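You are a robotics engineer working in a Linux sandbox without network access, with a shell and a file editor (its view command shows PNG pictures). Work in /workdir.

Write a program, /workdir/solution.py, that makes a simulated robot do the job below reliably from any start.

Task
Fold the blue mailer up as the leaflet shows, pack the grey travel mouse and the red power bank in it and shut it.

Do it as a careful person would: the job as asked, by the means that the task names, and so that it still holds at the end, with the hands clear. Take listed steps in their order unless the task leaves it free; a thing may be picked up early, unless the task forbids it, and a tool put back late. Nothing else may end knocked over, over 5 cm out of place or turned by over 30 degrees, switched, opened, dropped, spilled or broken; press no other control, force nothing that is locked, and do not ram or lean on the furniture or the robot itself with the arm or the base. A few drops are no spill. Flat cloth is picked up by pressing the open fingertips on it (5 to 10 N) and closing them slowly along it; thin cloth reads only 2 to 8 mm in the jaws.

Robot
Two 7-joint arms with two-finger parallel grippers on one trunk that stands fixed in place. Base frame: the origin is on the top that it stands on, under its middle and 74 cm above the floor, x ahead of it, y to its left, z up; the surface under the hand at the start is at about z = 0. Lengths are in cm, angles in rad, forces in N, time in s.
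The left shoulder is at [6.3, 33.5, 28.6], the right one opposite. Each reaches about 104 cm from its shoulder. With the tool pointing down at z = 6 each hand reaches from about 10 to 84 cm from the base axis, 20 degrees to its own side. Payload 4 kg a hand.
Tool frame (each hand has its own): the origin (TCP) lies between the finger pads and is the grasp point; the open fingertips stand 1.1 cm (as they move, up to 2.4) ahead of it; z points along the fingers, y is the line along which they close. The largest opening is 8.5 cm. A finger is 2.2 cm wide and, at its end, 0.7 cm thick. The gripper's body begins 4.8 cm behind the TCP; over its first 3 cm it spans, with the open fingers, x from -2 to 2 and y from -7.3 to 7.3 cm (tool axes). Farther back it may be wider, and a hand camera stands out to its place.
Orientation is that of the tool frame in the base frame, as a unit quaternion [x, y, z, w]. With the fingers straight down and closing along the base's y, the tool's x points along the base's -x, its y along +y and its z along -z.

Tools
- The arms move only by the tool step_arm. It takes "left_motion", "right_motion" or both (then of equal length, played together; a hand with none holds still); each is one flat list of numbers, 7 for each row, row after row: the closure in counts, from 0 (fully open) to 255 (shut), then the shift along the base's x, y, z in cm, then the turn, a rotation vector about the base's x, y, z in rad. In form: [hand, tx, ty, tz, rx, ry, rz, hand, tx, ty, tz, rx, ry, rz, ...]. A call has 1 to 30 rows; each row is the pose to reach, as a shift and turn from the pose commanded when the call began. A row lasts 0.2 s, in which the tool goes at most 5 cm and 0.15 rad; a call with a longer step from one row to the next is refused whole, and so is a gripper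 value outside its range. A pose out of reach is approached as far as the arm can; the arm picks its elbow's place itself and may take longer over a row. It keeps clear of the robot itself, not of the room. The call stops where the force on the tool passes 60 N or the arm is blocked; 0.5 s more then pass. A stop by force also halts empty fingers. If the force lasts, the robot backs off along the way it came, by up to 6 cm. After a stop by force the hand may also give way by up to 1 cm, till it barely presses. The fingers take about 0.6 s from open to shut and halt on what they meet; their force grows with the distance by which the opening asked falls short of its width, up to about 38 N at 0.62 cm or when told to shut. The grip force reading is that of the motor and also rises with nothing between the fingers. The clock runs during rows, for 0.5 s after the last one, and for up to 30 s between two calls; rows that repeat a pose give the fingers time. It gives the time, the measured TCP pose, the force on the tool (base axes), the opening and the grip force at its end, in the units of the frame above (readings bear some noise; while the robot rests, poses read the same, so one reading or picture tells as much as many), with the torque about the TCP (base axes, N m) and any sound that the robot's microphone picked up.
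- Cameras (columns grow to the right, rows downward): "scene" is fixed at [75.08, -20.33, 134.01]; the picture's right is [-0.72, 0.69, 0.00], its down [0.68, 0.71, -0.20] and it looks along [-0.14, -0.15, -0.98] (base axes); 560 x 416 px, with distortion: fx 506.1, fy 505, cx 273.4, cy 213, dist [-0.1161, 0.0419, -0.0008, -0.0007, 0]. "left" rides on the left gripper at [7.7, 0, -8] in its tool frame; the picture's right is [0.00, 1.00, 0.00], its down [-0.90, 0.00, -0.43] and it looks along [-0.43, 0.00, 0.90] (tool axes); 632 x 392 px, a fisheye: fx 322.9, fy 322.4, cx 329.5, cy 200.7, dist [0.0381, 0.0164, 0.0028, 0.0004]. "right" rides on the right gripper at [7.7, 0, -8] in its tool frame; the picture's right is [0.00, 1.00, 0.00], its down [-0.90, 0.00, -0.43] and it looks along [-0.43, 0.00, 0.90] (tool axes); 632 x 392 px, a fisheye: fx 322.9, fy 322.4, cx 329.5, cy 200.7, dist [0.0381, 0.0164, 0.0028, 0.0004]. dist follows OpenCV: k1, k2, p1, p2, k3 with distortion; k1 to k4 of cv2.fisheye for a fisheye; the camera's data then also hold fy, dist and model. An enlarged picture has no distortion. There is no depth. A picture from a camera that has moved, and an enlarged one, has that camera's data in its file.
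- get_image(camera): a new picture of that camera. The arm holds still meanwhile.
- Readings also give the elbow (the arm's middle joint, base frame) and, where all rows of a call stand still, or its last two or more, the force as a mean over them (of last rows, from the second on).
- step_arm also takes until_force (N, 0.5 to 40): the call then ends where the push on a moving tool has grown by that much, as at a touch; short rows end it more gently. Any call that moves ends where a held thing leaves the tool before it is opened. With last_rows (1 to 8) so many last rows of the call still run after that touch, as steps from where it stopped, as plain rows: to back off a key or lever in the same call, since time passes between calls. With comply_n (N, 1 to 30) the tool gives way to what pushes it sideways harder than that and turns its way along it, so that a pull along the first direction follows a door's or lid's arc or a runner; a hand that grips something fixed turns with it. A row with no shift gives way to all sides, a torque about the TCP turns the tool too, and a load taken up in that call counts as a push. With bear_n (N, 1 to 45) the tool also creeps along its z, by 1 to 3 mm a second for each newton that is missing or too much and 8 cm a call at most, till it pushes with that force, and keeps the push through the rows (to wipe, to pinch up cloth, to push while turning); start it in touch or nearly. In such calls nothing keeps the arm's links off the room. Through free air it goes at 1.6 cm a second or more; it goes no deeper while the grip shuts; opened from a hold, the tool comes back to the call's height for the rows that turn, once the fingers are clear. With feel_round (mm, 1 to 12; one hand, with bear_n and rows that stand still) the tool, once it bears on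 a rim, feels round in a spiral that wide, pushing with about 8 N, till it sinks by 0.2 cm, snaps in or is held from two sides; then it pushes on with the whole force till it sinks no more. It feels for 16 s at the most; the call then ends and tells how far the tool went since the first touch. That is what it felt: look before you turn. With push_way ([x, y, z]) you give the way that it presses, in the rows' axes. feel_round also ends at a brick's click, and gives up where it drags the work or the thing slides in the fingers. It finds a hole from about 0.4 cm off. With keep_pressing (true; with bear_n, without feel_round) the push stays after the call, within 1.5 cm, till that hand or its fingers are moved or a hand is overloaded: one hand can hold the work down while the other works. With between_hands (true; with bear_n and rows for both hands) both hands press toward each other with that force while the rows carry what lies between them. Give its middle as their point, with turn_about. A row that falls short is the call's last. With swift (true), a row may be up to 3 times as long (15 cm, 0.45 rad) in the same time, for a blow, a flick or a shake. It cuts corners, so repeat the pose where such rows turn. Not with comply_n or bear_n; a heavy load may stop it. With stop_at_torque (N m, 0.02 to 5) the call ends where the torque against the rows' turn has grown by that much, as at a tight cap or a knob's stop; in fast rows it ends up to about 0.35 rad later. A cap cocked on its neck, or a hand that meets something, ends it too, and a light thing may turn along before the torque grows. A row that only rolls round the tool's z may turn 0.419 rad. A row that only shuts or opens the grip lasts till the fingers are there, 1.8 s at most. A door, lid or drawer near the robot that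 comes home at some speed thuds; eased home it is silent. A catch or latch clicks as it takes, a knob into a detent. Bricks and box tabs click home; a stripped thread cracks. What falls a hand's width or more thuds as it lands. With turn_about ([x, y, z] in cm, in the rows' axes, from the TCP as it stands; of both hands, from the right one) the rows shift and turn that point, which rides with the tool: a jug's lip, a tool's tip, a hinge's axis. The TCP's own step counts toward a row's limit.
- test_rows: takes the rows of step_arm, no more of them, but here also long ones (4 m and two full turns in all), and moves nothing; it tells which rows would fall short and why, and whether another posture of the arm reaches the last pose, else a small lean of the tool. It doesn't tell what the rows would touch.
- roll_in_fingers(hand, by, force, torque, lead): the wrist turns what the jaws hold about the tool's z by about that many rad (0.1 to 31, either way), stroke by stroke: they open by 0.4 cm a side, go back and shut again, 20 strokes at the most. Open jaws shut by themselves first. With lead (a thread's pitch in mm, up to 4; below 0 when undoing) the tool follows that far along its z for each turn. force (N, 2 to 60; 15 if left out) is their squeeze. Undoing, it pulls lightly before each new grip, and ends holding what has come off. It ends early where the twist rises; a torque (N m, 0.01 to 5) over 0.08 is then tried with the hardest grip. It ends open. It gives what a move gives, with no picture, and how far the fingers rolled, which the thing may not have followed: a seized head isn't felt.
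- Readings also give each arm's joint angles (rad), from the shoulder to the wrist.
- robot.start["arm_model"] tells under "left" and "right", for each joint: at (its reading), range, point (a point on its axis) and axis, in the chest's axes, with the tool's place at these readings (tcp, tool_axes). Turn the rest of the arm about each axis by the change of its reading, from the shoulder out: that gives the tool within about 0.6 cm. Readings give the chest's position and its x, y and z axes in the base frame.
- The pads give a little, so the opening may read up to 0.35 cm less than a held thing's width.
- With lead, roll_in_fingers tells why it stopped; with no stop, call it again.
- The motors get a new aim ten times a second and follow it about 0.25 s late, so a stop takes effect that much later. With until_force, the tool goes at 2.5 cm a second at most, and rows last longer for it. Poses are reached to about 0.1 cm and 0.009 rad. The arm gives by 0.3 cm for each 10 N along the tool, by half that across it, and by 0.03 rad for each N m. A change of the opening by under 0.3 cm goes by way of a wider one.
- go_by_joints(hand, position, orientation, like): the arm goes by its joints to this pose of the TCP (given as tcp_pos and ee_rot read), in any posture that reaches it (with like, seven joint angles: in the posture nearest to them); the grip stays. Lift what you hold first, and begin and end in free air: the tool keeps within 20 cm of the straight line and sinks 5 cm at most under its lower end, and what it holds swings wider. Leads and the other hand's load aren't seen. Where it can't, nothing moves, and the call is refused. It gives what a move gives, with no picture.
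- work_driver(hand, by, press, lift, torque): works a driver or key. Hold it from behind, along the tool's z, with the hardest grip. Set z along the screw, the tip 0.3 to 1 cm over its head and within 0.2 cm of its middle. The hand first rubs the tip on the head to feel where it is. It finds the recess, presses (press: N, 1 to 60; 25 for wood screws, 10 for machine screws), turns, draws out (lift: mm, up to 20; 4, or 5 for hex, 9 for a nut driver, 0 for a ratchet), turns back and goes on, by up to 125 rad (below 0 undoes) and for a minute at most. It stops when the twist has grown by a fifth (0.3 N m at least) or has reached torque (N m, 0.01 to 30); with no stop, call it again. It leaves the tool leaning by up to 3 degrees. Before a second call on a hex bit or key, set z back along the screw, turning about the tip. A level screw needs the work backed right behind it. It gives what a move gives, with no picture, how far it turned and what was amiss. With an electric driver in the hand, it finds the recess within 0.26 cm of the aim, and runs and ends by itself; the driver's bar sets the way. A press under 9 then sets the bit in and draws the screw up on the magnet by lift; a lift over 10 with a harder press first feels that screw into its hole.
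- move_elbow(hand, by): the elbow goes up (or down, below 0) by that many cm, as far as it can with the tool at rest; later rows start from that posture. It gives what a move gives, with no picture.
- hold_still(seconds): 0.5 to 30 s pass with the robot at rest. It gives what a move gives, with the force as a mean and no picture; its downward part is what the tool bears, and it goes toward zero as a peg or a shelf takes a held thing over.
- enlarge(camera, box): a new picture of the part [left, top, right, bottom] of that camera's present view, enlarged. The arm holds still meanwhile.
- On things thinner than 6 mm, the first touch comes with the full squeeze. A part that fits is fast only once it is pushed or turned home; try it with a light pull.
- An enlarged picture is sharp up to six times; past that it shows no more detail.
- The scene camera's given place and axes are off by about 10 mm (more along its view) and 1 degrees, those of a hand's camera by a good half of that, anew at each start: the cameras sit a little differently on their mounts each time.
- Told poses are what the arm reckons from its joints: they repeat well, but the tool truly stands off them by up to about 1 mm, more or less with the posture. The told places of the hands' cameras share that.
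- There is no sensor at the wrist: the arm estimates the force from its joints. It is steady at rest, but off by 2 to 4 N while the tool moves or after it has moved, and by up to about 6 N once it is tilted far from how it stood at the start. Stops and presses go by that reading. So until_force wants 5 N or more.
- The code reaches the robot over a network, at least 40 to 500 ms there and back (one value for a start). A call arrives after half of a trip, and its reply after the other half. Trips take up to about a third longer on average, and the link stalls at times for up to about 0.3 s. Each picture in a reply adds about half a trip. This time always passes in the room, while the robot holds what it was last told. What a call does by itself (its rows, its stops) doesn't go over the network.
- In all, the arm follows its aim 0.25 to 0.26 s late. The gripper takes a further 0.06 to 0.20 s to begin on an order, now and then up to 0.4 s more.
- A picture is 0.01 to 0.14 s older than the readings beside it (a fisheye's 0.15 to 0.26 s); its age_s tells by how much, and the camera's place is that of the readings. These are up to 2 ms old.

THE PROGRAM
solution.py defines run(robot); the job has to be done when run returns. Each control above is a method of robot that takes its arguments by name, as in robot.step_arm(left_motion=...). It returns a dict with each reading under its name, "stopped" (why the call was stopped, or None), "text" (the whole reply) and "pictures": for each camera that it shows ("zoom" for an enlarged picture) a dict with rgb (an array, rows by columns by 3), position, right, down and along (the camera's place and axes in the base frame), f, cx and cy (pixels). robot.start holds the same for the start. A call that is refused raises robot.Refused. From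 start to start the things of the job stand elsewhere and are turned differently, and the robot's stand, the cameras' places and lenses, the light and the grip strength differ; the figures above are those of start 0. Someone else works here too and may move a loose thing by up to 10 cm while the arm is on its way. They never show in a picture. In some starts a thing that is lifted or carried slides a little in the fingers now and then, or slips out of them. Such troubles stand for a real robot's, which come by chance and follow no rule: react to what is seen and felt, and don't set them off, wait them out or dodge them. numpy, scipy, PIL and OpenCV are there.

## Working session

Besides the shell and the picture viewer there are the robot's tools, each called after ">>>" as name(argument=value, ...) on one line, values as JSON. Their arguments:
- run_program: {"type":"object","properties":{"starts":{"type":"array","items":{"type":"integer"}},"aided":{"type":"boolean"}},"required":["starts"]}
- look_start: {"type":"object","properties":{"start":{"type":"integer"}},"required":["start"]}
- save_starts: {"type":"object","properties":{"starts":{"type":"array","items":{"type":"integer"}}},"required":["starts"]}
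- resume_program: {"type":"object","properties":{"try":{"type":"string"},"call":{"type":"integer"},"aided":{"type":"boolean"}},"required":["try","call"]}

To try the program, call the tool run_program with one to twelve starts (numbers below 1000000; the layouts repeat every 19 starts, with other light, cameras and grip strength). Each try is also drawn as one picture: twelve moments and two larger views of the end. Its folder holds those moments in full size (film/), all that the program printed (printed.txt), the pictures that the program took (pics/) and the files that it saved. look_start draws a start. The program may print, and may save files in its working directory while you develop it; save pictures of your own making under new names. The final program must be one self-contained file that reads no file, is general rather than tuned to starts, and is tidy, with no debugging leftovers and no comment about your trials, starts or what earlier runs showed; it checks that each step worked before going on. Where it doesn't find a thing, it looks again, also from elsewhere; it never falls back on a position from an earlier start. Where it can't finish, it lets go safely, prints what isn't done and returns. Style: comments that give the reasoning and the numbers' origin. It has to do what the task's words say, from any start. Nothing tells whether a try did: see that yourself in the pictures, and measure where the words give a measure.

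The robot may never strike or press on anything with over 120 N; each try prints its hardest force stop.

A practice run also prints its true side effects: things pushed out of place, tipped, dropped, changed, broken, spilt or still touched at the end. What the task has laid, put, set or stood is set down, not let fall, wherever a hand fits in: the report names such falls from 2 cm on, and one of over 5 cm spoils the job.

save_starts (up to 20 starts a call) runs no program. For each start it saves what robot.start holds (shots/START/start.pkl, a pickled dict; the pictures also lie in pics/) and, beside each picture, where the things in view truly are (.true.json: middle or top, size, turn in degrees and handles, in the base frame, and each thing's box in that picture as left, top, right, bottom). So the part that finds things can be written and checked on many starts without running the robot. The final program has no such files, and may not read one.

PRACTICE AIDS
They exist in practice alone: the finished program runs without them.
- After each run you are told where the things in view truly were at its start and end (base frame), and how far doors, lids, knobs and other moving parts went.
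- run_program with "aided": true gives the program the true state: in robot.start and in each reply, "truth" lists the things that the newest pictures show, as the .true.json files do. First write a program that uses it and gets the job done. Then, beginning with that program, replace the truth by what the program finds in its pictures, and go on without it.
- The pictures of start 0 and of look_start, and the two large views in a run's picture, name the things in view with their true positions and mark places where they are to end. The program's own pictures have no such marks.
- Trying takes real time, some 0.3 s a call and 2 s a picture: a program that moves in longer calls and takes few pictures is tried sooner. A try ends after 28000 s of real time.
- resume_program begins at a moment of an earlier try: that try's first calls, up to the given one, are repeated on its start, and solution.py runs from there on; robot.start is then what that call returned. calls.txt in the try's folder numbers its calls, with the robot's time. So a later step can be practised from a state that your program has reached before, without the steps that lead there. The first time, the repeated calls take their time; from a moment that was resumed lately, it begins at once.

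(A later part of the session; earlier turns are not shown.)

>>> run_program(starts=[42,46,47,52,54,21,44,45,55,56,23,24], aided=true)

```text
start 42: the program ran to its end; ended at 369 s after 166 calls; force stops 0; side effects: none; picture: runs/061_start42/film.png
truly, at the start (base frame, cm): blue mailer middle [60.9, -37.9, 0.2], turned 125.0 degrees; grey travel mouse middle [59.9, -64.7, 1.1], turned 98.0 degrees; blue mailer inside top [60.5, -38.2, 0.3], turned 125.0 degrees; red power bank middle [33.5, -30.1, 0.9], turned -106.0 degrees; blue mailer lid middle [46.2, -48.2, 0.2], turned to -0.0 degrees (shut 90.0, open 0.0); blue mailer left lid wing middle [52.4, -57.3, 0.2], turned to 0.0 degrees (shut 90.0, open 0.0); blue mailer back wall middle [53.4, -43.1, 0.2], turned to -0.0 degrees (shut 90.0, open 0.0); blue mailer tuck flap middle [39.2, -53.1, 0.2], turned to -0.0 degrees (shut 90.0, open 0.0); blue mailer left back ear middle [60.5, -53.0, 0.2], turned to 0.0 degrees (shut 90.0, open 0.0); blue mailer right lid wing middle [39.8, -39.2, 0.2], turned to 0.0 degrees (shut 90.0, open 0.0); leaflet middle [30.4, -68.0, 13.3], turned 132.0 degrees; blue mailer right back ear middle [46.6, -33.1, 0.2], turned to 0.0 degrees (shut 90.0, open 0.0); blue mailer left outer wall middle [68.3, -48.6, 0.2], turned to -0.0 degrees (shut 90.0, open 0.0); blue mailer left wall top middle [70.3, -51.5, 0.2], turned to 0.0 degrees (shut 90.0, open 0.0); blue mailer right inner wall middle [49.5, -21.6, 0.2], turned to 0.0 degrees (shut 90.0, open 0.0); blue mailer right front ear middle [61.2, -22.9, 0.2], turned to -0.0 degrees (shut 90.0, open 0.0)
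truly, at the end (base frame, cm): blue mailer middle [45.7, -22.1, 0.2], turned 95.0 degrees; grey travel mouse middle [59.9, -64.7, 1.1], turned 98.0 degrees; blue mailer inside top [45.3, -22.2, 0.3], turned 95.0 degrees; red power bank middle [33.5, -30.1, 0.9], turned -106.0 degrees; blue mailer left lid wing middle [40.4, -33.7, 12.3], turned to 0.0 degrees (shut 90.0, open 0.0); blue mailer right lid wing middle [38.5, -11.7, 12.3], turned to 0.0 degrees (shut 90.0, open 0.0); blue mailer right wall top middle [44.9, -12.7, 6.5], turned to 80.2 degrees (shut 90.0, open 0.0); blue mailer left wall top middle [46.5, -31.6, 6.5], turned to 87.8 degrees (shut 90.0, open 0.0); blue mailer tuck flap middle [39.2, -22.7, 20.7], turned to 0.2 degrees (shut 90.0, open 0.0); blue mailer left outer wall middle [46.5, -32.0, 3.3], turned to 89.5 degrees (shut 90.0, open 0.0); blue mailer right outer wall middle [44.9, -12.3, 3.3], turned to 89.6 degrees (shut 90.0, open 0.0); blue mailer right inner wall middle [44.9, -13.0, 3.5], turned to 99.1 degrees (shut 90.0, open 0.0); blue mailer left inner wall middle [46.5, -31.3, 3.4], turned to 91.5 degrees (shut 90.0, open 0.0); blue mailer lid middle [39.5, -22.7, 12.2], turned to -0.3 degrees (shut 90.0, open 0.0); blue mailer front wall middle [51.7, -21.6, 3.3], turned to 87.3 degrees (shut 90.0, open 0.0); blue mailer back wall middle [39.7, -22.6, 3.3], turned to 88.5 degrees (shut 90.0, open 0.0)
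truly, parts that move: blue mailer lid turns from 90 (shut) to 0 (open) degrees: -0 at the start, -0.4 to 7.9 on the way, -0.3 at the end; blue mailer left lid wing turns from 90 (shut) to 0 (open) degrees: 0 at the start, 0 to 0.1 on the way, 0 at the end; blue mailer back wall turns from 90 (shut) to 0 (open) degrees: -0 at the start, -0.3 to 145.1 on the way, 88.5 at the end; blue mailer tuck flap turns from 90 (shut) to 0 (open) degrees: -0 at the start, -0 to 0.2 on the way, 0.2 at the end; blue mailer left back ear turns from 90 (shut) to 0 (open) degrees: 0 at the start, -17.1 to 163.5 on the way, 89.5 at the end; blue mailer right lid wing turns from 90 (shut) to 0 (open) degrees: 0 at the start, 0 to 0 on the way, 0 at the end; blue mailer right back ear turns from 90 (shut) to 0 (open) degrees: 0 at the start, -17.2 to 167 on the way, 89.5 at the end; blue mailer left outer wall turns from 90 (shut) to 0 (open) degrees: -0 at the start, -0 to 90.4 on the way, 89.5 at the end
stopped for practice

start 46: the program ran to its end; ended at 360 s after 166 calls; force stops 0; side effects: none; picture: runs/061_start46/film.png
truly, at the start (base frame, cm): blue mailer middle [61.8, -37.3, 0.2], turned 116.0 degrees; grey travel mouse middle [58.8, -66.5, 1.1], turned 12.0 degrees; blue mailer inside top [61.4, -37.4, 0.3], turned 116.0 degrees; red power bank middle [24.3, -39.2, 0.9], turned 67.0 degrees; blue mailer tuck flap middle [38.0, -48.9, 0.2], turned to -0.0 degrees (shut 90.0, open 0.0); blue mailer lid middle [45.7, -45.2, 0.2], turned to -0.0 degrees (shut 90.0, open 0.0); blue mailer right lid wing middle [40.7, -35.3, 0.2], turned to 0.0 degrees (shut 90.0, open 0.0); leaflet middle [24.1, -62.1, 13.3], turned 134.0 degrees; blue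 mailer left lid wing middle [50.5, -55.1, 0.2], turned to 0.0 degrees (shut 90.0, open 0.0); blue mailer back wall middle [53.6, -41.2, 0.2], turned to -0.0 degrees (shut 90.0, open 0.0); blue mailer right back ear middle [48.4, -30.3, 0.2], turned to 0.0 degrees (shut 90.0, open 0.0); blue mailer left back ear middle [59.1, -52.1, 0.2], turned to 0.0 degrees (shut 90.0, open 0.0); blue mailer right inner wall middle [53.0, -19.4, 0.2], turned to 0.0 degrees (shut 90.0, open 0.0); blue mailer right outer wall middle [56.0, -25.6, 0.2], turned to -0.0 degrees (shut 90.0, open 0.0); blue mailer left outer wall middle [67.5, -48.9, 0.2], turned to -0.0 degrees (shut 90.0, open 0.0); blue mailer right wall top middle [54.5, -22.5, 0.2], turned to 0.0 degrees (shut 90.0, open 0.0)
truly, at the end (base frame, cm): blue mailer middle [46.3, -21.4, 0.2], turned 93.0 degrees; grey travel mouse middle [58.8, -66.5, 1.1], turned 12.0 degrees; blue mailer inside top [45.9, -21.4, 0.3], turned 93.0 degrees; red power bank middle [24.3, -39.2, 0.9], turned 67.0 degrees; blue mailer left lid wing middle [40.9, -32.8, 12.3], turned to 0.0 degrees (shut 90.0, open 0.0); blue mailer right lid wing middle [39.7, -10.7, 12.3], turned to 0.0 degrees (shut 90.0, open 0.0); blue mailer right wall top middle [45.8, -11.9, 6.5], turned to 81.8 degrees (shut 90.0, open 0.0); blue mailer left wall top middle [46.9, -30.9, 6.5], turned to 83.8 degrees (shut 90.0, open 0.0); blue mailer tuck flap middle [40.1, -21.8, 20.7], turned to 0.2 degrees (shut 90.0, open 0.0); blue mailer right outer wall middle [45.8, -11.6, 3.3], turned to 89.6 degrees (shut 90.0, open 0.0); blue mailer left outer wall middle [46.9, -31.2, 3.3], turned to 89.6 degrees (shut 90.0, open 0.0); blue mailer right inner wall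 middle [45.8, -12.3, 3.5], turned to 97.5 degrees (shut 90.0, open 0.0); blue mailer left inner wall middle [46.8, -30.5, 3.4], turned to 95.5 degrees (shut 90.0, open 0.0); blue mailer lid middle [40.3, -21.7, 12.2], turned to -0.6 degrees (shut 90.0, open 0.0); blue mailer front wall middle [52.2, -21.1, 3.3], turned to 89.8 degrees (shut 90.0, open 0.0); blue mailer back wall middle [40.4, -21.7, 3.3], turned to 89.5 degrees (shut 90.0, open 0.0)
truly, parts that move: blue mailer tuck flap turns from 90 (shut) to 0 (open) degrees: -0 at the start, -0 to 0.2 on the way, 0.2 at the end; blue mailer lid turns from 90 (shut) to 0 (open) degrees: -0 at the start, -0.6 to 8 on the way, -0.6 at the end; blue mailer right lid wing turns from 90 (shut) to 0 (open) degrees: 0 at the start, 0 to 0 on the way, 0 at the end; blue mailer left lid wing turns from 90 (shut) to 0 (open) degrees: 0 at the start, 0 to 0 on the way, 0 at the end; blue mailer back wall turns from 90 (shut) to 0 (open) degrees: -0 at the start, -0.4 to 144.2 on the way, 89.5 at the end; blue mailer right back ear turns from 90 (shut) to 0 (open) degrees: 0 at the start, -15.6 to 164.6 on the way, 89.5 at the end; blue mailer left back ear turns from 90 (shut) to 0 (open) degrees: 0 at the start, -15.1 to 163.6 on the way, 89.5 at the end; blue mailer right inner wall turns from 90 (shut) to 0 (open) degrees: 0 at the start, 0 to 109 on the way, 97.5 at the end
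stopped for practice

start 47: the program ran to its end; ended at 375 s after 181 calls; force stops 0; side effects: none; picture: runs/061_start47/film.png
truly, at the start (base frame, cm): blue mailer middle [58.8, -30.5, 0.2], turned 125.0 degrees; grey travel mouse middle [61.3, -70.9, 1.1], turned -76.0 degrees; blue mailer inside top [58.5, -30.8, 0.3], turned 125.0 degrees; red power bank middle [30.2, -31.2, 0.9], turned 42.0 degrees; leaflet middle [24.4, -63.2, 13.3], turned 134.0 degrees; blue mailer right inner wall middle [47.3, -14.3, 0.2], turned to 0.0 degrees (shut 90.0, open 0.0); blue mailer right front ear middle [59.0, -15.5, 0.2], turned to -0.0 degrees (shut 90.0, open 0.0); blue mailer right wall top middle [49.3, -17.1, 0.2], turned to 0.0 degrees (shut 90.0, open 0.0); blue mailer right outer wall middle [51.3, -19.9, 0.2], turned to -0.0 degrees (shut 90.0, open 0.0); blue mailer left lid wing middle [50.6, -50.0, 0.2], turned to 0.0 degrees (shut 90.0, open 0.0); blue mailer tuck flap middle [37.3, -45.9, 0.2], turned to -0.0 degrees (shut 90.0, open 0.0); blue mailer right back ear middle [44.5, -25.8, 0.2], turned to 0.0 degrees (shut 90.0, open 0.0); blue mailer front wall middle [66.2, -25.3, 0.2], turned to 0.0 degrees (shut 90.0, open 0.0); blue mailer lid middle [44.2, -40.9, 0.2], turned to -0.0 degrees (shut 90.0, open 0.0); blue mailer left back ear middle [58.6, -45.6, 0.2], turned to 0.0 degrees (shut 90.0, open 0.0); blue mailer back wall middle [51.4, -35.8, 0.2], turned to -0.0 degrees (shut 90.0, open 0.0)
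truly, at the end (base frame, cm): blue mailer middle [46.2, -22.5, 0.2], turned 94.0 degrees; grey travel mouse middle [61.3, -70.9, 1.1], turned -76.0 degrees; blue mailer inside top [45.8, -22.5, 0.3], turned 94.0 degrees; red power bank middle [30.2, -31.2, 0.9], turned 42.0 degrees; blue mailer left lid wing middle [40.8, -33.9, 12.3], turned to 0.0 degrees (shut 90.0, open 0.0); blue mailer right lid wing middle [39.2, -11.9, 12.3], turned to 0.0 degrees (shut 90.0, open 0.0); blue mailer left wall top middle [46.9, -31.9, 6.5], turned to 82.0 degrees (shut 90.0, open 0.0); blue mailer right wall top middle [45.4, -13.0, 6.5], turned to 79.6 degrees (shut 90.0, open 0.0); blue mailer tuck flap middle [39.8, -22.9, 20.7], turned to 0.1 degrees (shut 90.0, open 0.0); blue mailer left front ear middle [50.5, -31.7, 3.4], turned to 89.5 degrees (shut 90.0, open 0.0); blue mailer left outer wall middle [46.9, -32.3, 3.3], turned to 89.6 degrees (shut 90.0, open 0.0); blue mailer right front ear middle [49.0, -12.7, 3.4], turned to 89.5 degrees (shut 90.0, open 0.0); blue mailer right outer wall middle [45.4, -12.6, 3.3], turned to 89.6 degrees (shut 90.0, open 0.0); blue mailer left inner wall middle [46.9, -31.6, 3.4], turned to 97.3 degrees (shut 90.0, open 0.0); blue mailer right inner wall middle [45.5, -13.3, 3.5], turned to 99.7 degrees (shut 90.0, open 0.0); blue mailer lid middle [40.0, -22.9, 12.2], turned to -0.3 degrees (shut 90.0, open 0.0)
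truly, parts that move: blue mailer right inner wall turns from 90 (shut) to 0 (open) degrees: 0 at the start, 0 to 110.8 on the way, 99.7 at the end; blue mailer right front ear turns from 90 (shut) to 0 (open) degrees: -0 at the start, -18.6 to 161 on the way, 89.5 at the end; blue mailer right wall top turns from 90 (shut) to 0 (open) degrees: 0 at the start, 0 to 90.5 on the way, 79.6 at the end; blue mailer right outer wall turns from 90 (shut) to 0 (open) degrees: -0 at the start, -0.1 to 91.6 on the way, 89.6 at the end; blue mailer left lid wing turns from 90 (shut) to 0 (open) degrees: 0 at the start, 0 to 0.1 on the way, 0 at the end; blue mailer tuck flap turns from 90 (shut) to 0 (open) degrees: -0 at the start, -0 to 0.1 on the way, 0.1 at the end; blue mailer right back ear turns from 90 (shut) to 0 (open) degrees: 0 at the start, -17.1 to 165.2 on the way, 89.5 at the end; blue mailer front wall turns from 90 (shut) to 0 (open) degrees: 0 at the start, 0 to 143.8 on the way, 84.3 at the end
stopped for practice

start 52: the program ran to its end; ended at 348 s after 167 calls; force stops 0; side effects: none; picture: runs/061_start52/film.png
truly, at the start (base frame, cm): blue mailer middle [61.3, -37.7, 0.2], turned 125.0 degrees; grey travel mouse middle [56.4, -65.5, 1.1], turned 156.0 degrees; blue mailer inside top [60.9, -37.9, 0.3], turned 125.0 degrees; red power bank middle [28.8, -27.0, 0.9], turned -32.0 degrees; leaflet middle [25.5, -63.4, 13.3], turned 136.0 degrees; blue mailer tuck flap middle [39.5, -52.8, 0.2], turned to -0.0 degrees (shut 90.0, open 0.0); blue mailer left lid wing middle [52.7, -57.0, 0.2], turned to 0.0 degrees (shut 90.0, open 0.0); blue mailer lid middle [46.5, -47.9, 0.2], turned to -0.0 degrees (shut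 90.0, open 0.0); blue mailer right inner wall middle [49.9, -21.3, 0.2], turned to 0.0 degrees (shut 90.0, open 0.0); blue mailer left back ear middle [60.8, -52.7, 0.2], turned to 0.0 degrees (shut 90.0, open 0.0); blue mailer right wall top middle [51.9, -24.1, 0.2], turned to 0.0 degrees (shut 90.0, open 0.0); blue mailer right front ear middle [61.7, -22.7, 0.2], turned to -0.0 degrees (shut 90.0, open 0.0); blue mailer back wall middle [53.8, -42.9, 0.2], turned to -0.0 degrees (shut 90.0, open 0.0); blue mailer right outer wall middle [53.9, -27.0, 0.2], turned to -0.0 degrees (shut 90.0, open 0.0); blue mailer right lid wing middle [40.2, -38.9, 0.2], turned to 0.0 degrees (shut 90.0, open 0.0); blue mailer left outer wall middle [68.7, -48.4, 0.2], turned to -0.0 degrees (shut 90.0, open 0.0)
truly, at the end (base frame, cm): blue mailer middle [45.2, -22.2, 0.2], turned 99.0 degrees; grey travel mouse middle [56.4, -65.5, 1.1], turned 156.0 degrees; blue mailer inside top [44.8, -22.2, 0.3], turned 99.0 degrees; red power bank middle [28.8, -27.0, 0.9], turned -32.0 degrees; blue mailer left lid wing middle [40.5, -34.1, 12.2], turned to 0.1 degrees (shut 90.0, open 0.0); blue mailer right lid wing middle [37.1, -12.3, 12.3], turned to 0.1 degrees (shut 90.0, open 0.0); blue mailer right wall top middle [43.8, -12.8, 6.5], turned to 81.6 degrees (shut 90.0, open 0.0); blue mailer left wall top middle [46.7, -31.6, 6.5], turned to 81.7 degrees (shut 90.0, open 0.0); blue mailer tuck flap middle [38.4, -23.2, 20.7], turned to 0.3 degrees (shut 90.0, open 0.0); blue mailer right front ear middle [47.3, -12.2, 3.4], turned to 89.5 degrees (shut 90.0, open 0.0); blue mailer right outer wall middle [43.7, -12.4, 3.3], turned to 89.6 degrees (shut 90.0, open 0.0); blue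 mailer left front ear middle [50.2, -31.0, 3.4], turned to 89.5 degrees (shut 90.0, open 0.0); blue mailer left outer wall middle [46.7, -31.9, 3.3], turned to 89.6 degrees (shut 90.0, open 0.0); blue mailer right inner wall middle [43.9, -13.2, 3.5], turned to 97.6 degrees (shut 90.0, open 0.0); blue mailer left inner wall middle [46.6, -31.2, 3.5], turned to 97.6 degrees (shut 90.0, open 0.0); blue mailer left back ear middle [43.3, -32.1, 3.3], turned to 89.5 degrees (shut 90.0, open 0.0)
truly, parts that move: blue mailer tuck flap turns from 90 (shut) to 0 (open) degrees: -0 at the start, -0 to 0.4 on the way, 0.3 at the end; blue mailer left lid wing turns from 90 (shut) to 0 (open) degrees: 0 at the start, 0 to 0.1 on the way, 0.1 at the end; blue mailer lid turns from 90 (shut) to 0 (open) degrees: -0 at the start, -0.5 to 8.9 on the way, -0.2 at the end; blue mailer right inner wall turns from 90 (shut) to 0 (open) degrees: 0 at the start, 0 to 108.5 on the way, 97.6 at the end; blue mailer left back ear turns from 90 (shut) to 0 (open) degrees: 0 at the start, -13.9 to 161.9 on the way, 89.5 at the end; blue mailer right wall top turns from 90 (shut) to 0 (open) degrees: 0 at the start, 0 to 91 on the way, 81.6 at the end; blue mailer right front ear turns from 90 (shut) to 0 (open) degrees: -0 at the start, -30.9 to 161.8 on the way, 89.5 at the end; blue mailer back wall turns from 90 (shut) to 0 (open) degrees: -0 at the start, -0.3 to 143.6 on the way, 87.2 at the end
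stopped for practice

start 54: the program ran to its end; ended at 362 s after 166 calls; force stops 0; side effects: none; picture: runs/061_start54/film.png
truly, at the start (base frame, cm): blue mailer middle [60.2, -32.3, 0.2], turned 130.0 degrees; grey travel mouse middle [65.5, -60.5, 1.1], turned 35.0 degrees; blue mailer inside top [59.9, -32.5, 0.3], turned 130.0 degrees; red power bank middle [31.4, -32.4, 0.9], turned -137.0 degrees; leaflet middle [25.4, -63.0, 13.3], turned 136.0 degrees; blue mailer tuck flap middle [40.0, -49.4, 0.2], turned to -0.0 degrees (shut 90.0, open 0.0); blue mailer left lid wing middle [53.5, -52.3, 0.2], turned to 0.0 degrees (shut 90.0, open 0.0); blue mailer right inner wall middle [47.3, -17.1, 0.2], turned to 0.0 degrees (shut 90.0, open 0.0); blue mailer lid middle [46.5, -43.9, 0.2], turned to -0.0 degrees (shut 90.0, open 0.0); blue mailer right wall top middle [49.5, -19.7, 0.2], turned to 0.0 degrees (shut 90.0, open 0.0); dishcloth middle [15.9, 5.5, 1.6], its own corners [[14.9, -0.6, 0.2], [6.7, 1.9, 0.1], [20.9, 16.9, 0.1], [30.6, 0.1, 0.1]], 33% lying open; blue mailer right outer wall middle [51.8, -22.4, 0.2], turned to -0.0 degrees (shut 90.0, open 0.0); blue mailer left back ear middle [61.2, -47.3, 0.2], turned to 0.0 degrees (shut 90.0, open 0.0); blue mailer right lid wing middle [39.3, -35.5, 0.2], turned to 0.0 degrees (shut 90.0, open 0.0); blue mailer back wall middle [53.3, -38.1, 0.2], turned to -0.0 degrees (shut 90.0, open 0.0); blue mailer right front ear middle [59.2, -17.3, 0.2], turned to -0.0 degrees (shut 90.0, open 0.0)
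truly, at the end (base frame, cm): blue mailer middle [45.4, -22.3, 0.2], turned 98.0 degrees; grey travel mouse middle [65.5, -60.5, 1.1], turned 35.0 degrees; blue mailer inside top [45.0, -22.4, 0.3], turned 98.0 degrees; red power bank middle [31.4, -32.4, 0.9], turned -137.0 degrees; blue mailer left lid wing middle [41.1, -34.1, 12.3], turned to 0.3 degrees (shut 90.0, open 0.0); blue mailer right lid wing middle [38.1, -12.2, 12.3], turned to 0.0 degrees (shut 90.0, open 0.0); blue mailer right wall top middle [44.1, -12.9, 6.5], turned to 81.3 degrees (shut 90.0, open 0.0); blue mailer left wall top middle [46.7, -31.8, 6.5], turned to 82.1 degrees (shut 90.0, open 0.0); blue mailer tuck flap middle [39.6, -23.1, 20.7], turned to 0.4 degrees (shut 90.0, open 0.0); blue mailer right outer wall middle [44.1, -12.6, 3.3], turned to 89.6 degrees (shut 90.0, open 0.0); blue mailer left outer wall middle [46.8, -32.1, 3.3], turned to 89.6 degrees (shut 90.0, open 0.0); blue mailer right inner wall middle [44.2, -13.3, 3.5], turned to 97.9 degrees (shut 90.0, open 0.0); blue mailer left inner wall middle [46.7, -31.4, 3.4], turned to 97.2 degrees (shut 90.0, open 0.0); blue mailer lid middle [39.6, -23.1, 12.2], turned to -0.4 degrees (shut 90.0, open 0.0); blue mailer front wall middle [51.2, -21.5, 3.3], turned to 91.1 degrees (shut 90.0, open 0.0); blue mailer back wall middle [39.6, -23.1, 3.3], turned to 90.3 degrees (shut 90.0, open 0.0)
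truly, parts that move: blue mailer tuck flap turns from 90 (shut) to 0 (open) degrees: -0 at the start, -0 to 0.5 on the way, 0.4 at the end; blue mailer left lid wing turns from 90 (shut) to 0 (open) degrees: 0 at the start, 0 to 0.3 on the way, 0.3 at the end; blue mailer right inner wall turns from 90 (shut) to 0 (open) degrees: 0 at the start, 0 to 109.6 on the way, 97.9 at the end; blue mailer lid turns from 90 (shut) to 0 (open) degrees: -0 at the start, -0.5 to 8.2 on the way, -0.4 at the end; blue mailer right wall top turns from 90 (shut) to 0 (open) degrees: 0 at the start, 0 to 99 on the way, 81.3 at the end; blue mailer right outer wall turns from 90 (shut) to 0 (open) degrees: -0 at the start, -0.1 to 91.2 on the way, 89.6 at the end; blue mailer left back ear turns from 90 (shut) to 0 (open) degrees: 0 at the start, -13.5 to 162.7 on the way, 89.5 at the end; blue mailer right lid wing turns from 90 (shut) to 0 (open) degrees: 0 at the start, 0 to 0 on the way, 0 at the end
stopped for practice

start 21: the program ran to its end; ended at 365 s after 169 calls; force stops 0; side effects: none; picture: runs/061_start21/film.png
truly, at the start (base frame, cm): blue mailer middle [58.8, -30.5, 0.2], turned 165.0 degrees; grey travel mouse middle [57.6, -68.4, 1.1], turned -164.0 degrees; blue mailer inside top [58.7, -30.9, 0.3], turned 165.0 degrees; red power bank middle [29.9, -32.5, 0.9], turned 162.0 degrees; leaflet middle [31.4, -67.6, 13.3], turned 138.0 degrees; blue mailer tuck flap middle [51.9, -56.1, 0.2], turned to -0.0 degrees (shut 90.0, open 0.0); blue mailer right front ear middle [49.4, -18.8, 0.2], turned to -0.0 degrees (shut 90.0, open 0.0); blue mailer right lid wing middle [43.5, -45.1, 0.2], turned to 0.0 degrees (shut 90.0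, open 0.0); dishcloth middle [15.9, 5.5, 1.6], its own corners [[14.9, -0.6, 0.2], [6.7, 1.9, 0.1], [20.9, 16.9, 0.1], [30.6, 0.1, 0.1]], 33% lying open; blue mailer right inner wall middle [39.5, -25.4, 0.2], turned to 0.0 degrees (shut 90.0, open 0.0); blue mailer lid middle [54.1, -47.9, 0.2], turned to -0.0 degrees (shut 90.0, open 0.0); blue mailer right wall top middle [42.9, -26.2, 0.2], turned to 0.0 degrees (shut 90.0, open 0.0); blue mailer right outer wall middle [46.2, -27.2, 0.2], turned to -0.0 degrees (shut 90.0, open 0.0); blue mailer left lid wing middle [64.8, -50.8, 0.2], turned to 0.0 degrees (shut 90.0, open 0.0); blue mailer right back ear middle [44.8, -36.0, 0.2], turned to 0.0 degrees (shut 90.0, open 0.0); blue mailer back wall middle [56.4, -39.3, 0.2], turned to -0.0 degrees (shut 90.0, open 0.0)
truly, at the end (base frame, cm): blue mailer middle [45.6, -22.5, 0.2], turned 97.0 degrees; grey travel mouse middle [57.6, -68.4, 1.1], turned -164.0 degrees; blue mailer inside top [45.2, -22.6, 0.3], turned 97.0 degrees; red power bank middle [29.9, -32.5, 0.9], turned 162.0 degrees; blue mailer left lid wing middle [40.9, -34.2, 12.3], turned to 0.1 degrees (shut 90.0, open 0.0); blue mailer right lid wing middle [38.3, -12.3, 12.3], turned to 0.0 degrees (shut 90.0, open 0.0); blue mailer left wall top middle [46.7, -32.0, 6.5], turned to 88.4 degrees (shut 90.0, open 0.0); blue mailer right wall top middle [44.5, -13.1, 6.5], turned to 81.7 degrees (shut 90.0, open 0.0); blue mailer tuck flap middle [39.4, -23.2, 20.7], turned to 0.2 degrees (shut 90.0, open 0.0); blue mailer left outer wall middle [46.7, -32.3, 3.3], turned to 89.6 degrees (shut 90.0, open 0.0); blue mailer right outer wall middle [44.4, -12.7, 3.3], turned to 89.6 degrees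 (shut 90.0, open 0.0); blue mailer left inner wall middle [46.7, -31.6, 3.4], turned to 90.9 degrees (shut 90.0, open 0.0); blue mailer right inner wall middle [44.5, -13.4, 3.5], turned to 97.5 degrees (shut 90.0, open 0.0); blue mailer lid middle [39.6, -23.2, 12.2], turned to -0.4 degrees (shut 90.0, open 0.0); blue mailer front wall middle [51.5, -21.8, 3.3], turned to 89.3 degrees (shut 90.0, open 0.0); blue mailer back wall middle [39.7, -23.2, 3.3], turned to 89.4 degrees (shut 90.0, open 0.0)
truly, parts that move: blue mailer tuck flap turns from 90 (shut) to 0 (open) degrees: -0 at the start, -0 to 0.3 on the way, 0.2 at the end; blue mailer right front ear turns from 90 (shut) to 0 (open) degrees: -0 at the start, -18.1 to 163.9 on the way, 89.5 at the end; blue mailer right lid wing turns from 90 (shut) to 0 (open) degrees: 0 at the start, 0 to 0 on the way, 0 at the end; blue mailer right inner wall turns from 90 (shut) to 0 (open) degrees: 0 at the start, 0 to 109.1 on the way, 97.5 at the end; blue mailer lid turns from 90 (shut) to 0 (open) degrees: -0 at the start, -0.4 to 8 on the way, -0.4 at the end; blue mailer right wall top turns from 90 (shut) to 0 (open) degrees: 0 at the start, 0 to 99.5 on the way, 81.7 at the end; blue mailer right outer wall turns from 90 (shut) to 0 (open) degrees: -0 at the start, -0.1 to 91.8 on the way, 89.6 at the end; blue mailer left lid wing turns from 90 (shut) to 0 (open) degrees: 0 at the start, 0 to 0.2 on the way, 0.1 at the end
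stopped for practice

start 44: the program ran to its end; ended at 348 s after 166 calls; force stops 0; side effects: none; picture: runs/061_start44/film.png
truly, at the start (base frame, cm): blue mailer middle [62.4, -39.2, 0.2], turned 120.0 degrees; grey travel mouse middle [59.9, -65.7, 1.1], turned -171.0 degrees; blue mailer inside top [62.1, -39.4, 0.3], turned 120.0 degrees; red power bank middle [28.8, -33.2, 0.9], turned 144.0 degrees; blue mailer left lid wing middle [52.5, -57.8, 0.2], turned to 0.0 degrees (shut 90.0, open 0.0); blue mailer lid middle [46.9, -48.3, 0.2], turned to -0.0 degrees (shut 90.0, open 0.0); leaflet middle [31.1, -66.8, 13.3], turned 134.0 degrees; blue mailer tuck flap middle [39.6, -52.6, 0.2], turned to -0.0 degrees (shut 90.0, open 0.0); blue mailer left back ear middle [60.9, -54.1, 0.2], turned to 0.0 degrees (shut 90.0, open 0.0); blue mailer back wall middle [54.6, -43.8, 0.2], turned to -0.0 degrees (shut 90.0, open 0.0); blue mailer right inner wall middle [52.3, -22.0, 0.2], turned to 0.0 degrees (shut 90.0, open 0.0); blue mailer right wall top middle [54.1, -24.9, 0.2], turned to 0.0 degrees (shut 90.0, open 0.0); blue mailer right lid wing middle [41.3, -38.8, 0.2], turned to 0.0 degrees (shut 90.0, open 0.0); blue mailer left outer wall middle [69.0, -50.4, 0.2], turned to -0.0 degrees (shut 90.0, open 0.0); blue mailer left wall top middle [70.8, -53.4, 0.2], turned to 0.0 degrees (shut 90.0, open 0.0); blue mailer right outer wall middle [55.8, -28.0, 0.2], turned to -0.0 degrees (shut 90.0, open 0.0)
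truly, at the end (base frame, cm): blue mailer middle [46.5, -21.9, 0.2], turned 94.0 degrees; grey travel mouse middle [59.9, -65.7, 1.1], turned -171.0 degrees; blue mailer inside top [46.2, -21.9, 0.3], turned 94.0 degrees; red power bank middle [28.8, -33.2, 0.9], turned 144.0 degrees; blue mailer left lid wing middle [40.9, -33.3, 12.3], turned to 0.0 degrees (shut 90.0, open 0.0); blue mailer right lid wing middle [39.3, -11.3, 12.3], turned to 0.0 degrees (shut 90.0, open 0.0); blue mailer left wall top middle [47.2, -31.4, 6.5], turned to 87.2 degrees (shut 90.0, open 0.0); blue mailer right wall top middle [45.9, -12.4, 6.5], turned to 81.4 degrees (shut 90.0, open 0.0); blue mailer tuck flap middle [39.7, -22.4, 20.7], turned to 0.1 degrees (shut 90.0, open 0.0); blue mailer left outer wall middle [47.2, -31.7, 3.3], turned to 89.6 degrees (shut 90.0, open 0.0); blue mailer left front ear middle [50.5, -31.2, 3.2], turned to 89.5 degrees (shut 90.0, open 0.0); blue mailer right outer wall middle [45.9, -12.1, 3.3], turned to 89.6 degrees (shut 90.0, open 0.0); blue mailer left inner wall middle [47.2, -31.0, 3.4], turned to 92.2 degrees (shut 90.0, open 0.0); blue mailer right inner wall middle [45.9, -12.8, 3.5], turned to 97.9 degrees (shut 90.0, open 0.0); blue mailer left back ear middle [43.8, -31.6, 3.3], turned to 89.5 degrees (shut 90.0, open 0.0); blue mailer right back ear middle [42.5, -12.6, 3.3], turned to 89.5 degrees (shut 90.0, open 0.0)
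truly, parts that move: blue mailer left lid wing turns from 90 (shut) to 0 (open) degrees: 0 at the start, 0 to 0 on the way, 0 at the end; blue mailer lid turns from 90 (shut) to 0 (open) degrees: -0 at the start, -0.5 to 7.9 on the way, -0.4 at the end; blue mailer tuck flap turns from 90 (shut) to 0 (open) degrees: -0 at the start, -0 to 0.1 on the way, 0.1 at the end; blue mailer left back ear turns from 90 (shut) to 0 (open) degrees: 0 at the start, -16.8 to 164.5 on the way, 89.5 at the end; blue mailer back wall turns from 90 (shut) to 0 (open) degrees: -0 at the start, -0.4 to 144.9 on the way, 87.5 at the end; blue mailer right inner wall turns from 90 (shut) to 0 (open) degrees: 0 at the start, 0 to 108 on the way, 97.9 at the end; blue mailer right wall top turns from 90 (shut) to 0 (open) degrees: 0 at the start, 0 to 99.3 on the way, 81.4 at the end; blue mailer right lid wing turns from 90 (shut) to 0 (open) degrees: 0 at the start, 0 to 0.1 on the way, 0 at the end
stopped for practice

start 45: the program ran to its end; ended at 368 s after 179 calls; force stops 2, the hardest at 67 N; side effects: none; picture: runs/061_start45/film.png
truly, at the start (base frame, cm): blue mailer middle [57.3, -35.4, 0.2], turned 106.0 degrees; grey travel mouse middle [59.1, -65.5, 1.1], turned 164.0 degrees; blue mailer inside top [56.9, -35.6, 0.3], turned 106.0 degrees; red power bank middle [27.9, -25.2, 0.9], turned 38.0 degrees; blue mailer left back ear middle [52.1, -49.5, 0.2], turned to 0.0 degrees (shut 90.0, open 0.0); blue mailer left lid wing middle [43.0, -51.0, 0.2], turned to 0.0 degrees (shut 90.0, open 0.0); blue mailer left wall top middle [61.8, -51.3, 0.2], turned to 0.0 degrees (shut 90.0, open 0.0); blue mailer left outer wall middle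 [60.9, -47.9, 0.2], turned to -0.0 degrees (shut 90.0, open 0.0); blue mailer left inner wall middle [62.8, -54.6, 0.2], turned to 0.0 degrees (shut 90.0, open 0.0); blue mailer back wall middle [48.6, -37.9, 0.2], turned to -0.0 degrees (shut 90.0, open 0.0); blue mailer lid middle [40.1, -40.4, 0.2], turned to -0.0 degrees (shut 90.0, open 0.0); leaflet middle [26.6, -62.5, 13.3], turned 131.0 degrees; blue mailer left front ear middle [69.2, -44.7, 0.2], turned to -0.0 degrees (shut 90.0, open 0.0); blue mailer right inner wall middle [51.9, -16.3, 0.2], turned to 0.0 degrees (shut 90.0, open 0.0); blue mailer tuck flap middle [31.9, -42.7, 0.2], turned to -0.0 degrees (shut 90.0, open 0.0); dishcloth middle [15.9, 5.5, 1.6], its own corners [[14.9, -0.7, 0.2], [6.7, 1.9, 0.1], [20.9, 16.9, 0.1], [30.6, 0.1, 0.1]], 33% lying open
truly, at the end (base frame, cm): blue mailer middle [48.0, -22.7, 0.2], turned 92.0 degrees; grey travel mouse middle [59.1, -65.5, 1.1], turned 164.0 degrees; blue mailer inside top [47.6, -22.7, 0.3], turned 92.0 degrees; red power bank middle [27.9, -25.2, 0.9], turned 38.0 degrees; blue mailer left inner wall middle [48.5, -35.2, 8.3], turned to 59.8 degrees (shut 90.0, open 0.0); blue mailer left lid wing middle [38.9, -34.1, 11.7], turned to -0.5 degrees (shut 90.0, open 0.0); blue mailer left wall top middle [48.6, -36.6, 5.3], turned to 10.3 degrees (shut 90.0, open 0.0); blue mailer right lid wing middle [38.0, -12.0, 11.7], turned to 0.0 degrees (shut 90.0, open 0.0); blue mailer right inner wall middle [47.2, -3.0, 2.3], turned to 0.9 degrees (shut 90.0, open 0.0); blue mailer right front ear middle [51.9, -12.5, 3.8], turned to 79.7 degrees (shut 90.0, open 0.0); blue mailer left front ear middle [52.7, -31.9, 3.8], turned to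 90.6 degrees (shut 90.0, open 0.0); blue mailer left outer wall middle [48.5, -34.5, 2.6], turned to 50.6 degrees (shut 90.0, open 0.0); blue mailer right wall top middle [47.3, -6.3, 1.5], turned to 0.8 degrees (shut 90.0, open 0.0); blue mailer right back ear middle [43.0, -12.2, 3.7], turned to 64.0 degrees (shut 90.0, open 0.0); blue mailer left back ear middle [44.1, -32.2, 3.8], turned to 92.3 degrees (shut 90.0, open 0.0); blue mailer right outer wall middle [47.5, -9.7, 0.8], turned to 11.7 degrees (shut 90.0, open 0.0)
truly, parts that move: blue mailer left back ear turns from 90 (shut) to 0 (open) degrees: 0 at the start, -11.5 to 170.5 on the way, 92.3 at the end; blue mailer left lid wing turns from 90 (shut) to 0 (open) degrees: 0 at the start, -0.5 to 0.2 on the way, -0.5 at the end; blue mailer left wall top turns from 90 (shut) to 0 (open) degrees: 0 at the start, 0 to 17.1 on the way, 10.3 at the end; blue mailer left outer wall turns from 90 (shut) to 0 (open) degrees: -0 at the start, -0 to 90.4 on the way, 50.6 at the end; blue mailer left inner wall turns from 90 (shut) to 0 (open) degrees: 0 at the start, 0 to 103.1 on the way, 59.8 at the end; blue mailer back wall turns from 90 (shut) to 0 (open) degrees: -0 at the start, -0.3 to 142.7 on the way, 85.7 at the end; blue mailer lid turns from 90 (shut) to 0 (open) degrees: -0 at the start, -3.3 to 8.5 on the way, -1.1 at the end; blue mailer left front ear turns from 90 (shut) to 0 (open) degrees: -0 at the start, -27.2 to 166.2 on the way, 90.6 at the end
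Trouble while rolling the inner wall at the right hand: the inner wall jammed.
Trouble while rolling the inner wall at the right hand: the inner wall jammed.
Trouble while folding the ears at the left hand: stopped in row 3 (right hand): the force on the tool passed its limit at 67 N (the readings are from after the stop).
Trouble while folding the ears at the left hand: stopped in row 2 (right hand): the force on the tool passed its limit at 66 N (the readings are from after the stop).
Not done: folding the ears at the left hand, and the steps after it.

start 55: the program ran to its end; ended at 362 s after 167 calls; force stops 0; side effects: none; picture: runs/061_start55/film.png
truly, at the start (base frame, cm): blue mailer middle [49.7, -31.3, 0.2], turned 147.0 degrees; grey travel mouse middle [61.4, -70.6, 1.1], turned 25.0 degrees; blue mailer inside top [49.5, -31.7, 0.3], turned 147.0 degrees; red power bank middle [27.1, -33.6, 0.9], turned 0.0 degrees; leaflet middle [36.2, -74.2, 13.3], turned 137.0 degrees; blue mailer left lid wing middle [49.2, -52.4, 0.2], turned to 0.0 degrees (shut 90.0, open 0.0); blue mailer tuck flap middle [35.3, -53.6, 0.2], turned to -0.0 degrees (shut 90.0, open 0.0); blue mailer lid middle [40.0, -46.4, 0.2], turned to -0.0 degrees (shut 90.0, open 0.0); blue mailer left back ear middle [55.0, -45.4, 0.2], turned to 0.0 degrees (shut 90.0, open 0.0); blue mailer right front ear middle [44.3, -17.3, 0.2], turned to -0.0 degrees (shut 90.0, open 0.0); blue mailer right inner wall middle [32.9, -20.5, 0.2], turned to 0.0 degrees (shut 90.0, open 0.0); blue mailer right wall top middle [35.8, -22.4, 0.2], turned to 0.0 degrees (shut 90.0, open 0.0); blue mailer back wall middle [44.8, -38.9, 0.2], turned to -0.0 degrees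 (shut 90.0, open 0.0); blue mailer right outer wall middle [38.7, -24.3, 0.2], turned to -0.0 degrees (shut 90.0, open 0.0); dishcloth middle [15.9, 5.5, 1.6], its own corners [[14.9, -0.6, 0.2], [6.7, 1.9, 0.1], [20.9, 16.9, 0.1], [30.6, 0.1, 0.1]], 33% lying open; blue mailer right lid wing middle [30.6, -40.5, 0.2], turned to 0.0 degrees (shut 90.0, open 0.0)
truly, at the end (base frame, cm): blue mailer middle [45.9, -21.8, 0.2], turned 96.0 degrees; grey travel mouse middle [61.4, -70.6, 1.1], turned 25.0 degrees; blue mailer inside top [45.5, -21.9, 0.3], turned 96.0 degrees; red power bank middle [27.1, -33.6, 0.9], turned 0.0 degrees; blue mailer left lid wing middle [40.7, -33.5, 12.3], turned to 0.1 degrees (shut 90.0, open 0.0); blue mailer right lid wing middle [38.3, -11.6, 12.3], turned to 0.0 degrees (shut 90.0, open 0.0); blue mailer right wall top middle [44.8, -12.4, 6.5], turned to 82.6 degrees (shut 90.0, open 0.0); blue mailer left wall top middle [46.9, -31.3, 6.5], turned to 87.6 degrees (shut 90.0, open 0.0); blue mailer tuck flap middle [39.0, -22.6, 20.7], turned to 0.2 degrees (shut 90.0, open 0.0); blue mailer right outer wall middle [44.8, -12.0, 3.3], turned to 89.6 degrees (shut 90.0, open 0.0); blue mailer left outer wall middle [46.9, -31.6, 3.3], turned to 89.5 degrees (shut 90.0, open 0.0); blue mailer right inner wall middle [44.9, -12.7, 3.4], turned to 96.7 degrees (shut 90.0, open 0.0); blue mailer left inner wall middle [46.8, -30.9, 3.4], turned to 91.8 degrees (shut 90.0, open 0.0); blue mailer lid middle [39.5, -22.5, 12.2], turned to -0.5 degrees (shut 90.0, open 0.0); blue mailer front wall middle [51.8, -21.2, 3.3], turned to 87.9 degrees (shut 90.0, open 0.0); blue mailer back wall middle [39.9, -22.5, 3.3], turned to 87.7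 degrees (shut 90.0, open 0.0)
truly, parts that move: blue mailer left lid wing turns from 90 (shut) to 0 (open) degrees: 0 at the start, 0 to 0.1 on the way, 0.1 at the end; blue mailer tuck flap turns from 90 (shut) to 0 (open) degrees: -0 at the start, -0 to 0.2 on the way, 0.2 at the end; blue mailer lid turns from 90 (shut) to 0 (open) degrees: -0 at the start, -0.7 to 7.8 on the way, -0.5 at the end; blue mailer left back ear turns from 90 (shut) to 0 (open) degrees: 0 at the start, -16.2 to 163.7 on the way, 89.5 at the end; blue mailer right front ear turns from 90 (shut) to 0 (open) degrees: -0 at the start, -18.2 to 162 on the way, 89.5 at the end; blue mailer right inner wall turns from 90 (shut) to 0 (open) degrees: 0 at the start, 0 to 103.7 on the way, 96.7 at the end; blue mailer right wall top turns from 90 (shut) to 0 (open) degrees: 0 at the start, 0 to 99 on the way, 82.6 at the end; blue mailer back wall turns from 90 (shut) to 0 (open) degrees: -0 at the start, -0.4 to 144.6 on the way, 87.7 at the end
stopped for practice

start 56: the program ran to its end; ended at 345 s after 164 calls; force stops 0; side effects: none; picture: runs/061_start56/film.png
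truly, at the start (base frame, cm): blue mailer middle [57.4, -29.5, 0.2], turned 146.0 degrees; grey travel mouse middle [58.7, -65.7, 1.1], turned -47.0 degrees; blue mailer inside top [57.2, -29.8, 0.3], turned 146.0 degrees; red power bank middle [26.4, -38.6, 0.9], turned 34.0 degrees; blue mailer tuck flap middle [42.6, -51.4, 0.2], turned to -0.0 degrees (shut 90.0, open 0.0); leaflet middle [34.8, -71.4, 13.3], turned 133.0 degrees; blue mailer lid middle [47.4, -44.3, 0.2], turned to -0.0 degrees (shut 90.0, open 0.0); blue mailer right lid wing middle [38.2, -38.2, 0.2], turned to 0.0 degrees (shut 90.0, open 0.0); blue mailer right inner wall middle [40.9, -18.3, 0.2], turned to 0.0 degrees (shut 90.0, open 0.0); blue mailer right wall top middle [43.7, -20.2, 0.2], turned to 0.0 degrees (shut 90.0, open 0.0); blue mailer left lid wing middle [56.5, -50.6, 0.2], turned to 0.0 degrees (shut 90.0, open 0.0); blue mailer right front ear middle [52.3, -15.3, 0.2], turned to -0.0 degrees (shut 90.0, open 0.0); blue mailer back wall middle [52.3, -37.0, 0.2], turned to -0.0 degrees (shut 90.0, open 0.0); blue mailer right back ear middle [42.4, -30.1, 0.2], turned to 0.0 degrees (shut 90.0, open 0.0); blue mailer right outer wall middle [46.6, -22.2, 0.2], turned to -0.0 degrees (shut 90.0, open 0.0); dishcloth middle [15.9, 5.5, 1.6], its own corners [[14.9, -0.6, 0.2], [6.7, 1.9, 0.1], [20.9, 16.9, 0.1], [30.6, 0.1, 0.1]], 33% lying open
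truly, at the end (base frame, cm): blue mailer middle [45.7, -22.0, 0.2], turned 97.0 degrees; grey travel mouse middle [58.7, -65.7, 1.1], turned -47.0 degrees; blue mailer inside top [45.3, -22.0, 0.3], turned 97.0 degrees; red power bank middle [19.5, -41.1, 0.9], turned 34.0 degrees; blue mailer left lid wing middle [40.8, -33.7, 12.3], turned to 0.2 degrees (shut 90.0, open 0.0); blue mailer right lid wing middle [38.2, -11.8, 12.3], turned to 0.0 degrees (shut 90.0, open 0.0); blue mailer right wall top middle [44.5, -12.5, 6.5], turned to 82.1 degrees (shut 90.0, open 0.0); blue mailer left wall top middle [46.8, -31.4, 6.5], turned to 87.5 degrees (shut 90.0, open 0.0); blue mailer tuck flap middle [39.2, -22.7, 20.7], turned to 0.3 degrees (shut 90.0, open 0.0); blue mailer left outer wall middle [46.9, -31.7, 3.3], turned to 89.6 degrees (shut 90.0, open 0.0); blue mailer right outer wall middle [44.5, -12.2, 3.3], turned to 89.6 degrees (shut 90.0, open 0.0); blue mailer right inner wall middle [44.6, -12.9, 3.4], turned to 97.2 degrees (shut 90.0, open 0.0); blue mailer left inner wall middle [46.8, -31.0, 3.4], turned to 91.8 degrees (shut 90.0, open 0.0); blue mailer lid middle [39.5, -22.7, 12.2], turned to -0.7 degrees (shut 90.0, open 0.0); blue mailer front wall middle [51.5, -21.2, 3.3], turned to 89.8 degrees (shut 90.0, open 0.0); blue mailer back wall middle [39.8, -22.7, 3.3], turned to 88.8 degrees (shut 90.0, open 0.0)
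truly, parts that move: blue mailer tuck flap turns from 90 (shut) to 0 (open) degrees: -0 at the start, -0 to 0.3 on the way, 0.3 at the end; blue mailer lid turns from 90 (shut) to 0 (open) degrees: -0 at the start, -0.8 to 8.1 on the way, -0.7 at the end; blue mailer right lid wing turns from 90 (shut) to 0 (open) degrees: 0 at the start, 0 to 0 on the way, 0 at the end; blue mailer right inner wall turns from 90 (shut) to 0 (open) degrees: 0 at the start, 0 to 109.8 on the way, 97.2 at the end; blue mailer right wall top turns from 90 (shut) to 0 (open) degrees: 0 at the start, 0 to 99.5 on the way, 82.1 at the end; blue mailer left lid wing turns from 90 (shut) to 0 (open) degrees: 0 at the start, 0 to 0.2 on the way, 0.2 at the end; blue mailer right front ear turns from 90 (shut) to 0 (open) degrees: -0 at the start, -18.1 to 163.4 on the way, 89.5 at the end; blue mailer back wall turns from 90 (shut) to 0 (open) degrees: -0 at the start, -0.4 to 144.4 on the way, 88.8 at the end
stopped for practice

start 23: the program ran to its end; ended at 409 s after 176 calls; force stops 1, the hardest at 60 N; side effects: none; picture: runs/061_start23/film.png
truly, at the start (base frame, cm): blue mailer middle [60.9, -37.9, 0.2], turned 125.0 degrees; grey travel mouse middle [59.9, -64.7, 1.1], turned 98.0 degrees; blue mailer inside top [60.5, -38.2, 0.3], turned 125.0 degrees; red power bank middle [33.5, -30.1, 0.9], turned -106.0 degrees; leaflet middle [30.4, -68.0, 13.3], turned 132.0 degrees; blue mailer tuck flap middle [39.2, -53.1, 0.2], turned to -0.0 degrees (shut 90.0, open 0.0); blue mailer right inner wall middle [49.5, -21.6, 0.2], turned to 0.0 degrees (shut 90.0, open 0.0); blue mailer lid middle [46.2, -48.2, 0.2], turned to -0.0 degrees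 (shut 90.0, open 0.0); blue mailer right front ear middle [61.2, -22.9, 0.2], turned to -0.0 degrees (shut 90.0, open 0.0); blue mailer right wall top middle [51.4, -24.4, 0.2], turned to 0.0 degrees (shut 90.0, open 0.0); blue mailer right lid wing middle [39.8, -39.2, 0.2], turned to 0.0 degrees (shut 90.0, open 0.0); blue mailer right outer wall middle [53.4, -27.3, 0.2], turned to -0.0 degrees (shut 90.0, open 0.0); blue mailer left lid wing middle [52.4, -57.3, 0.2], turned to 0.0 degrees (shut 90.0, open 0.0); blue mailer back wall middle [53.4, -43.1, 0.2], turned to -0.0 degrees (shut 90.0, open 0.0); blue mailer right back ear middle [46.6, -33.1, 0.2], turned to 0.0 degrees (shut 90.0, open 0.0); blue mailer left back ear middle [60.5, -53.0, 0.2], turned to 0.0 degrees (shut 90.0, open 0.0)
truly, at the end (base frame, cm): blue mailer middle [46.2, -22.5, 0.2], turned 95.0 degrees; grey travel mouse middle [59.9, -64.7, 1.1], turned 98.0 degrees; blue mailer inside top [45.9, -22.5, 0.3], turned 95.0 degrees; red power bank middle [33.5, -30.1, 0.9], turned -106.0 degrees; blue mailer left lid wing middle [41.1, -34.1, 12.3], turned to 0.0 degrees (shut 90.0, open 0.0); blue mailer right lid wing middle [39.1, -12.1, 12.3], turned to 0.1 degrees (shut 90.0, open 0.0); blue mailer left wall top middle [47.1, -32.0, 6.5], turned to 87.1 degrees (shut 90.0, open 0.0); blue mailer right wall top middle [45.4, -13.0, 6.5], turned to 83.4 degrees (shut 90.0, open 0.0); blue mailer tuck flap middle [39.8, -23.1, 20.7], turned to 0.2 degrees (shut 90.0, open 0.0); blue mailer left outer wall middle [47.1, -32.3, 3.3], turned to 89.6 degrees (shut 90.0, open 0.0); blue mailer right outer wall middle [45.4, -12.7, 3.3], turned to 89.6 degrees (shut 90.0, open 0.0);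 blue mailer left inner wall middle [47.1, -31.6, 3.4], turned to 92.3 degrees (shut 90.0, open 0.0); blue mailer right inner wall middle [45.4, -13.4, 3.4], turned to 95.9 degrees (shut 90.0, open 0.0); blue mailer lid middle [40.1, -23.1, 12.2], turned to -0.4 degrees (shut 90.0, open 0.0); blue mailer front wall middle [52.1, -22.0, 3.3], turned to 89.8 degrees (shut 90.0, open 0.0); blue mailer back wall middle [40.3, -23.1, 3.3], turned to 88.7 degrees (shut 90.0, open 0.0)
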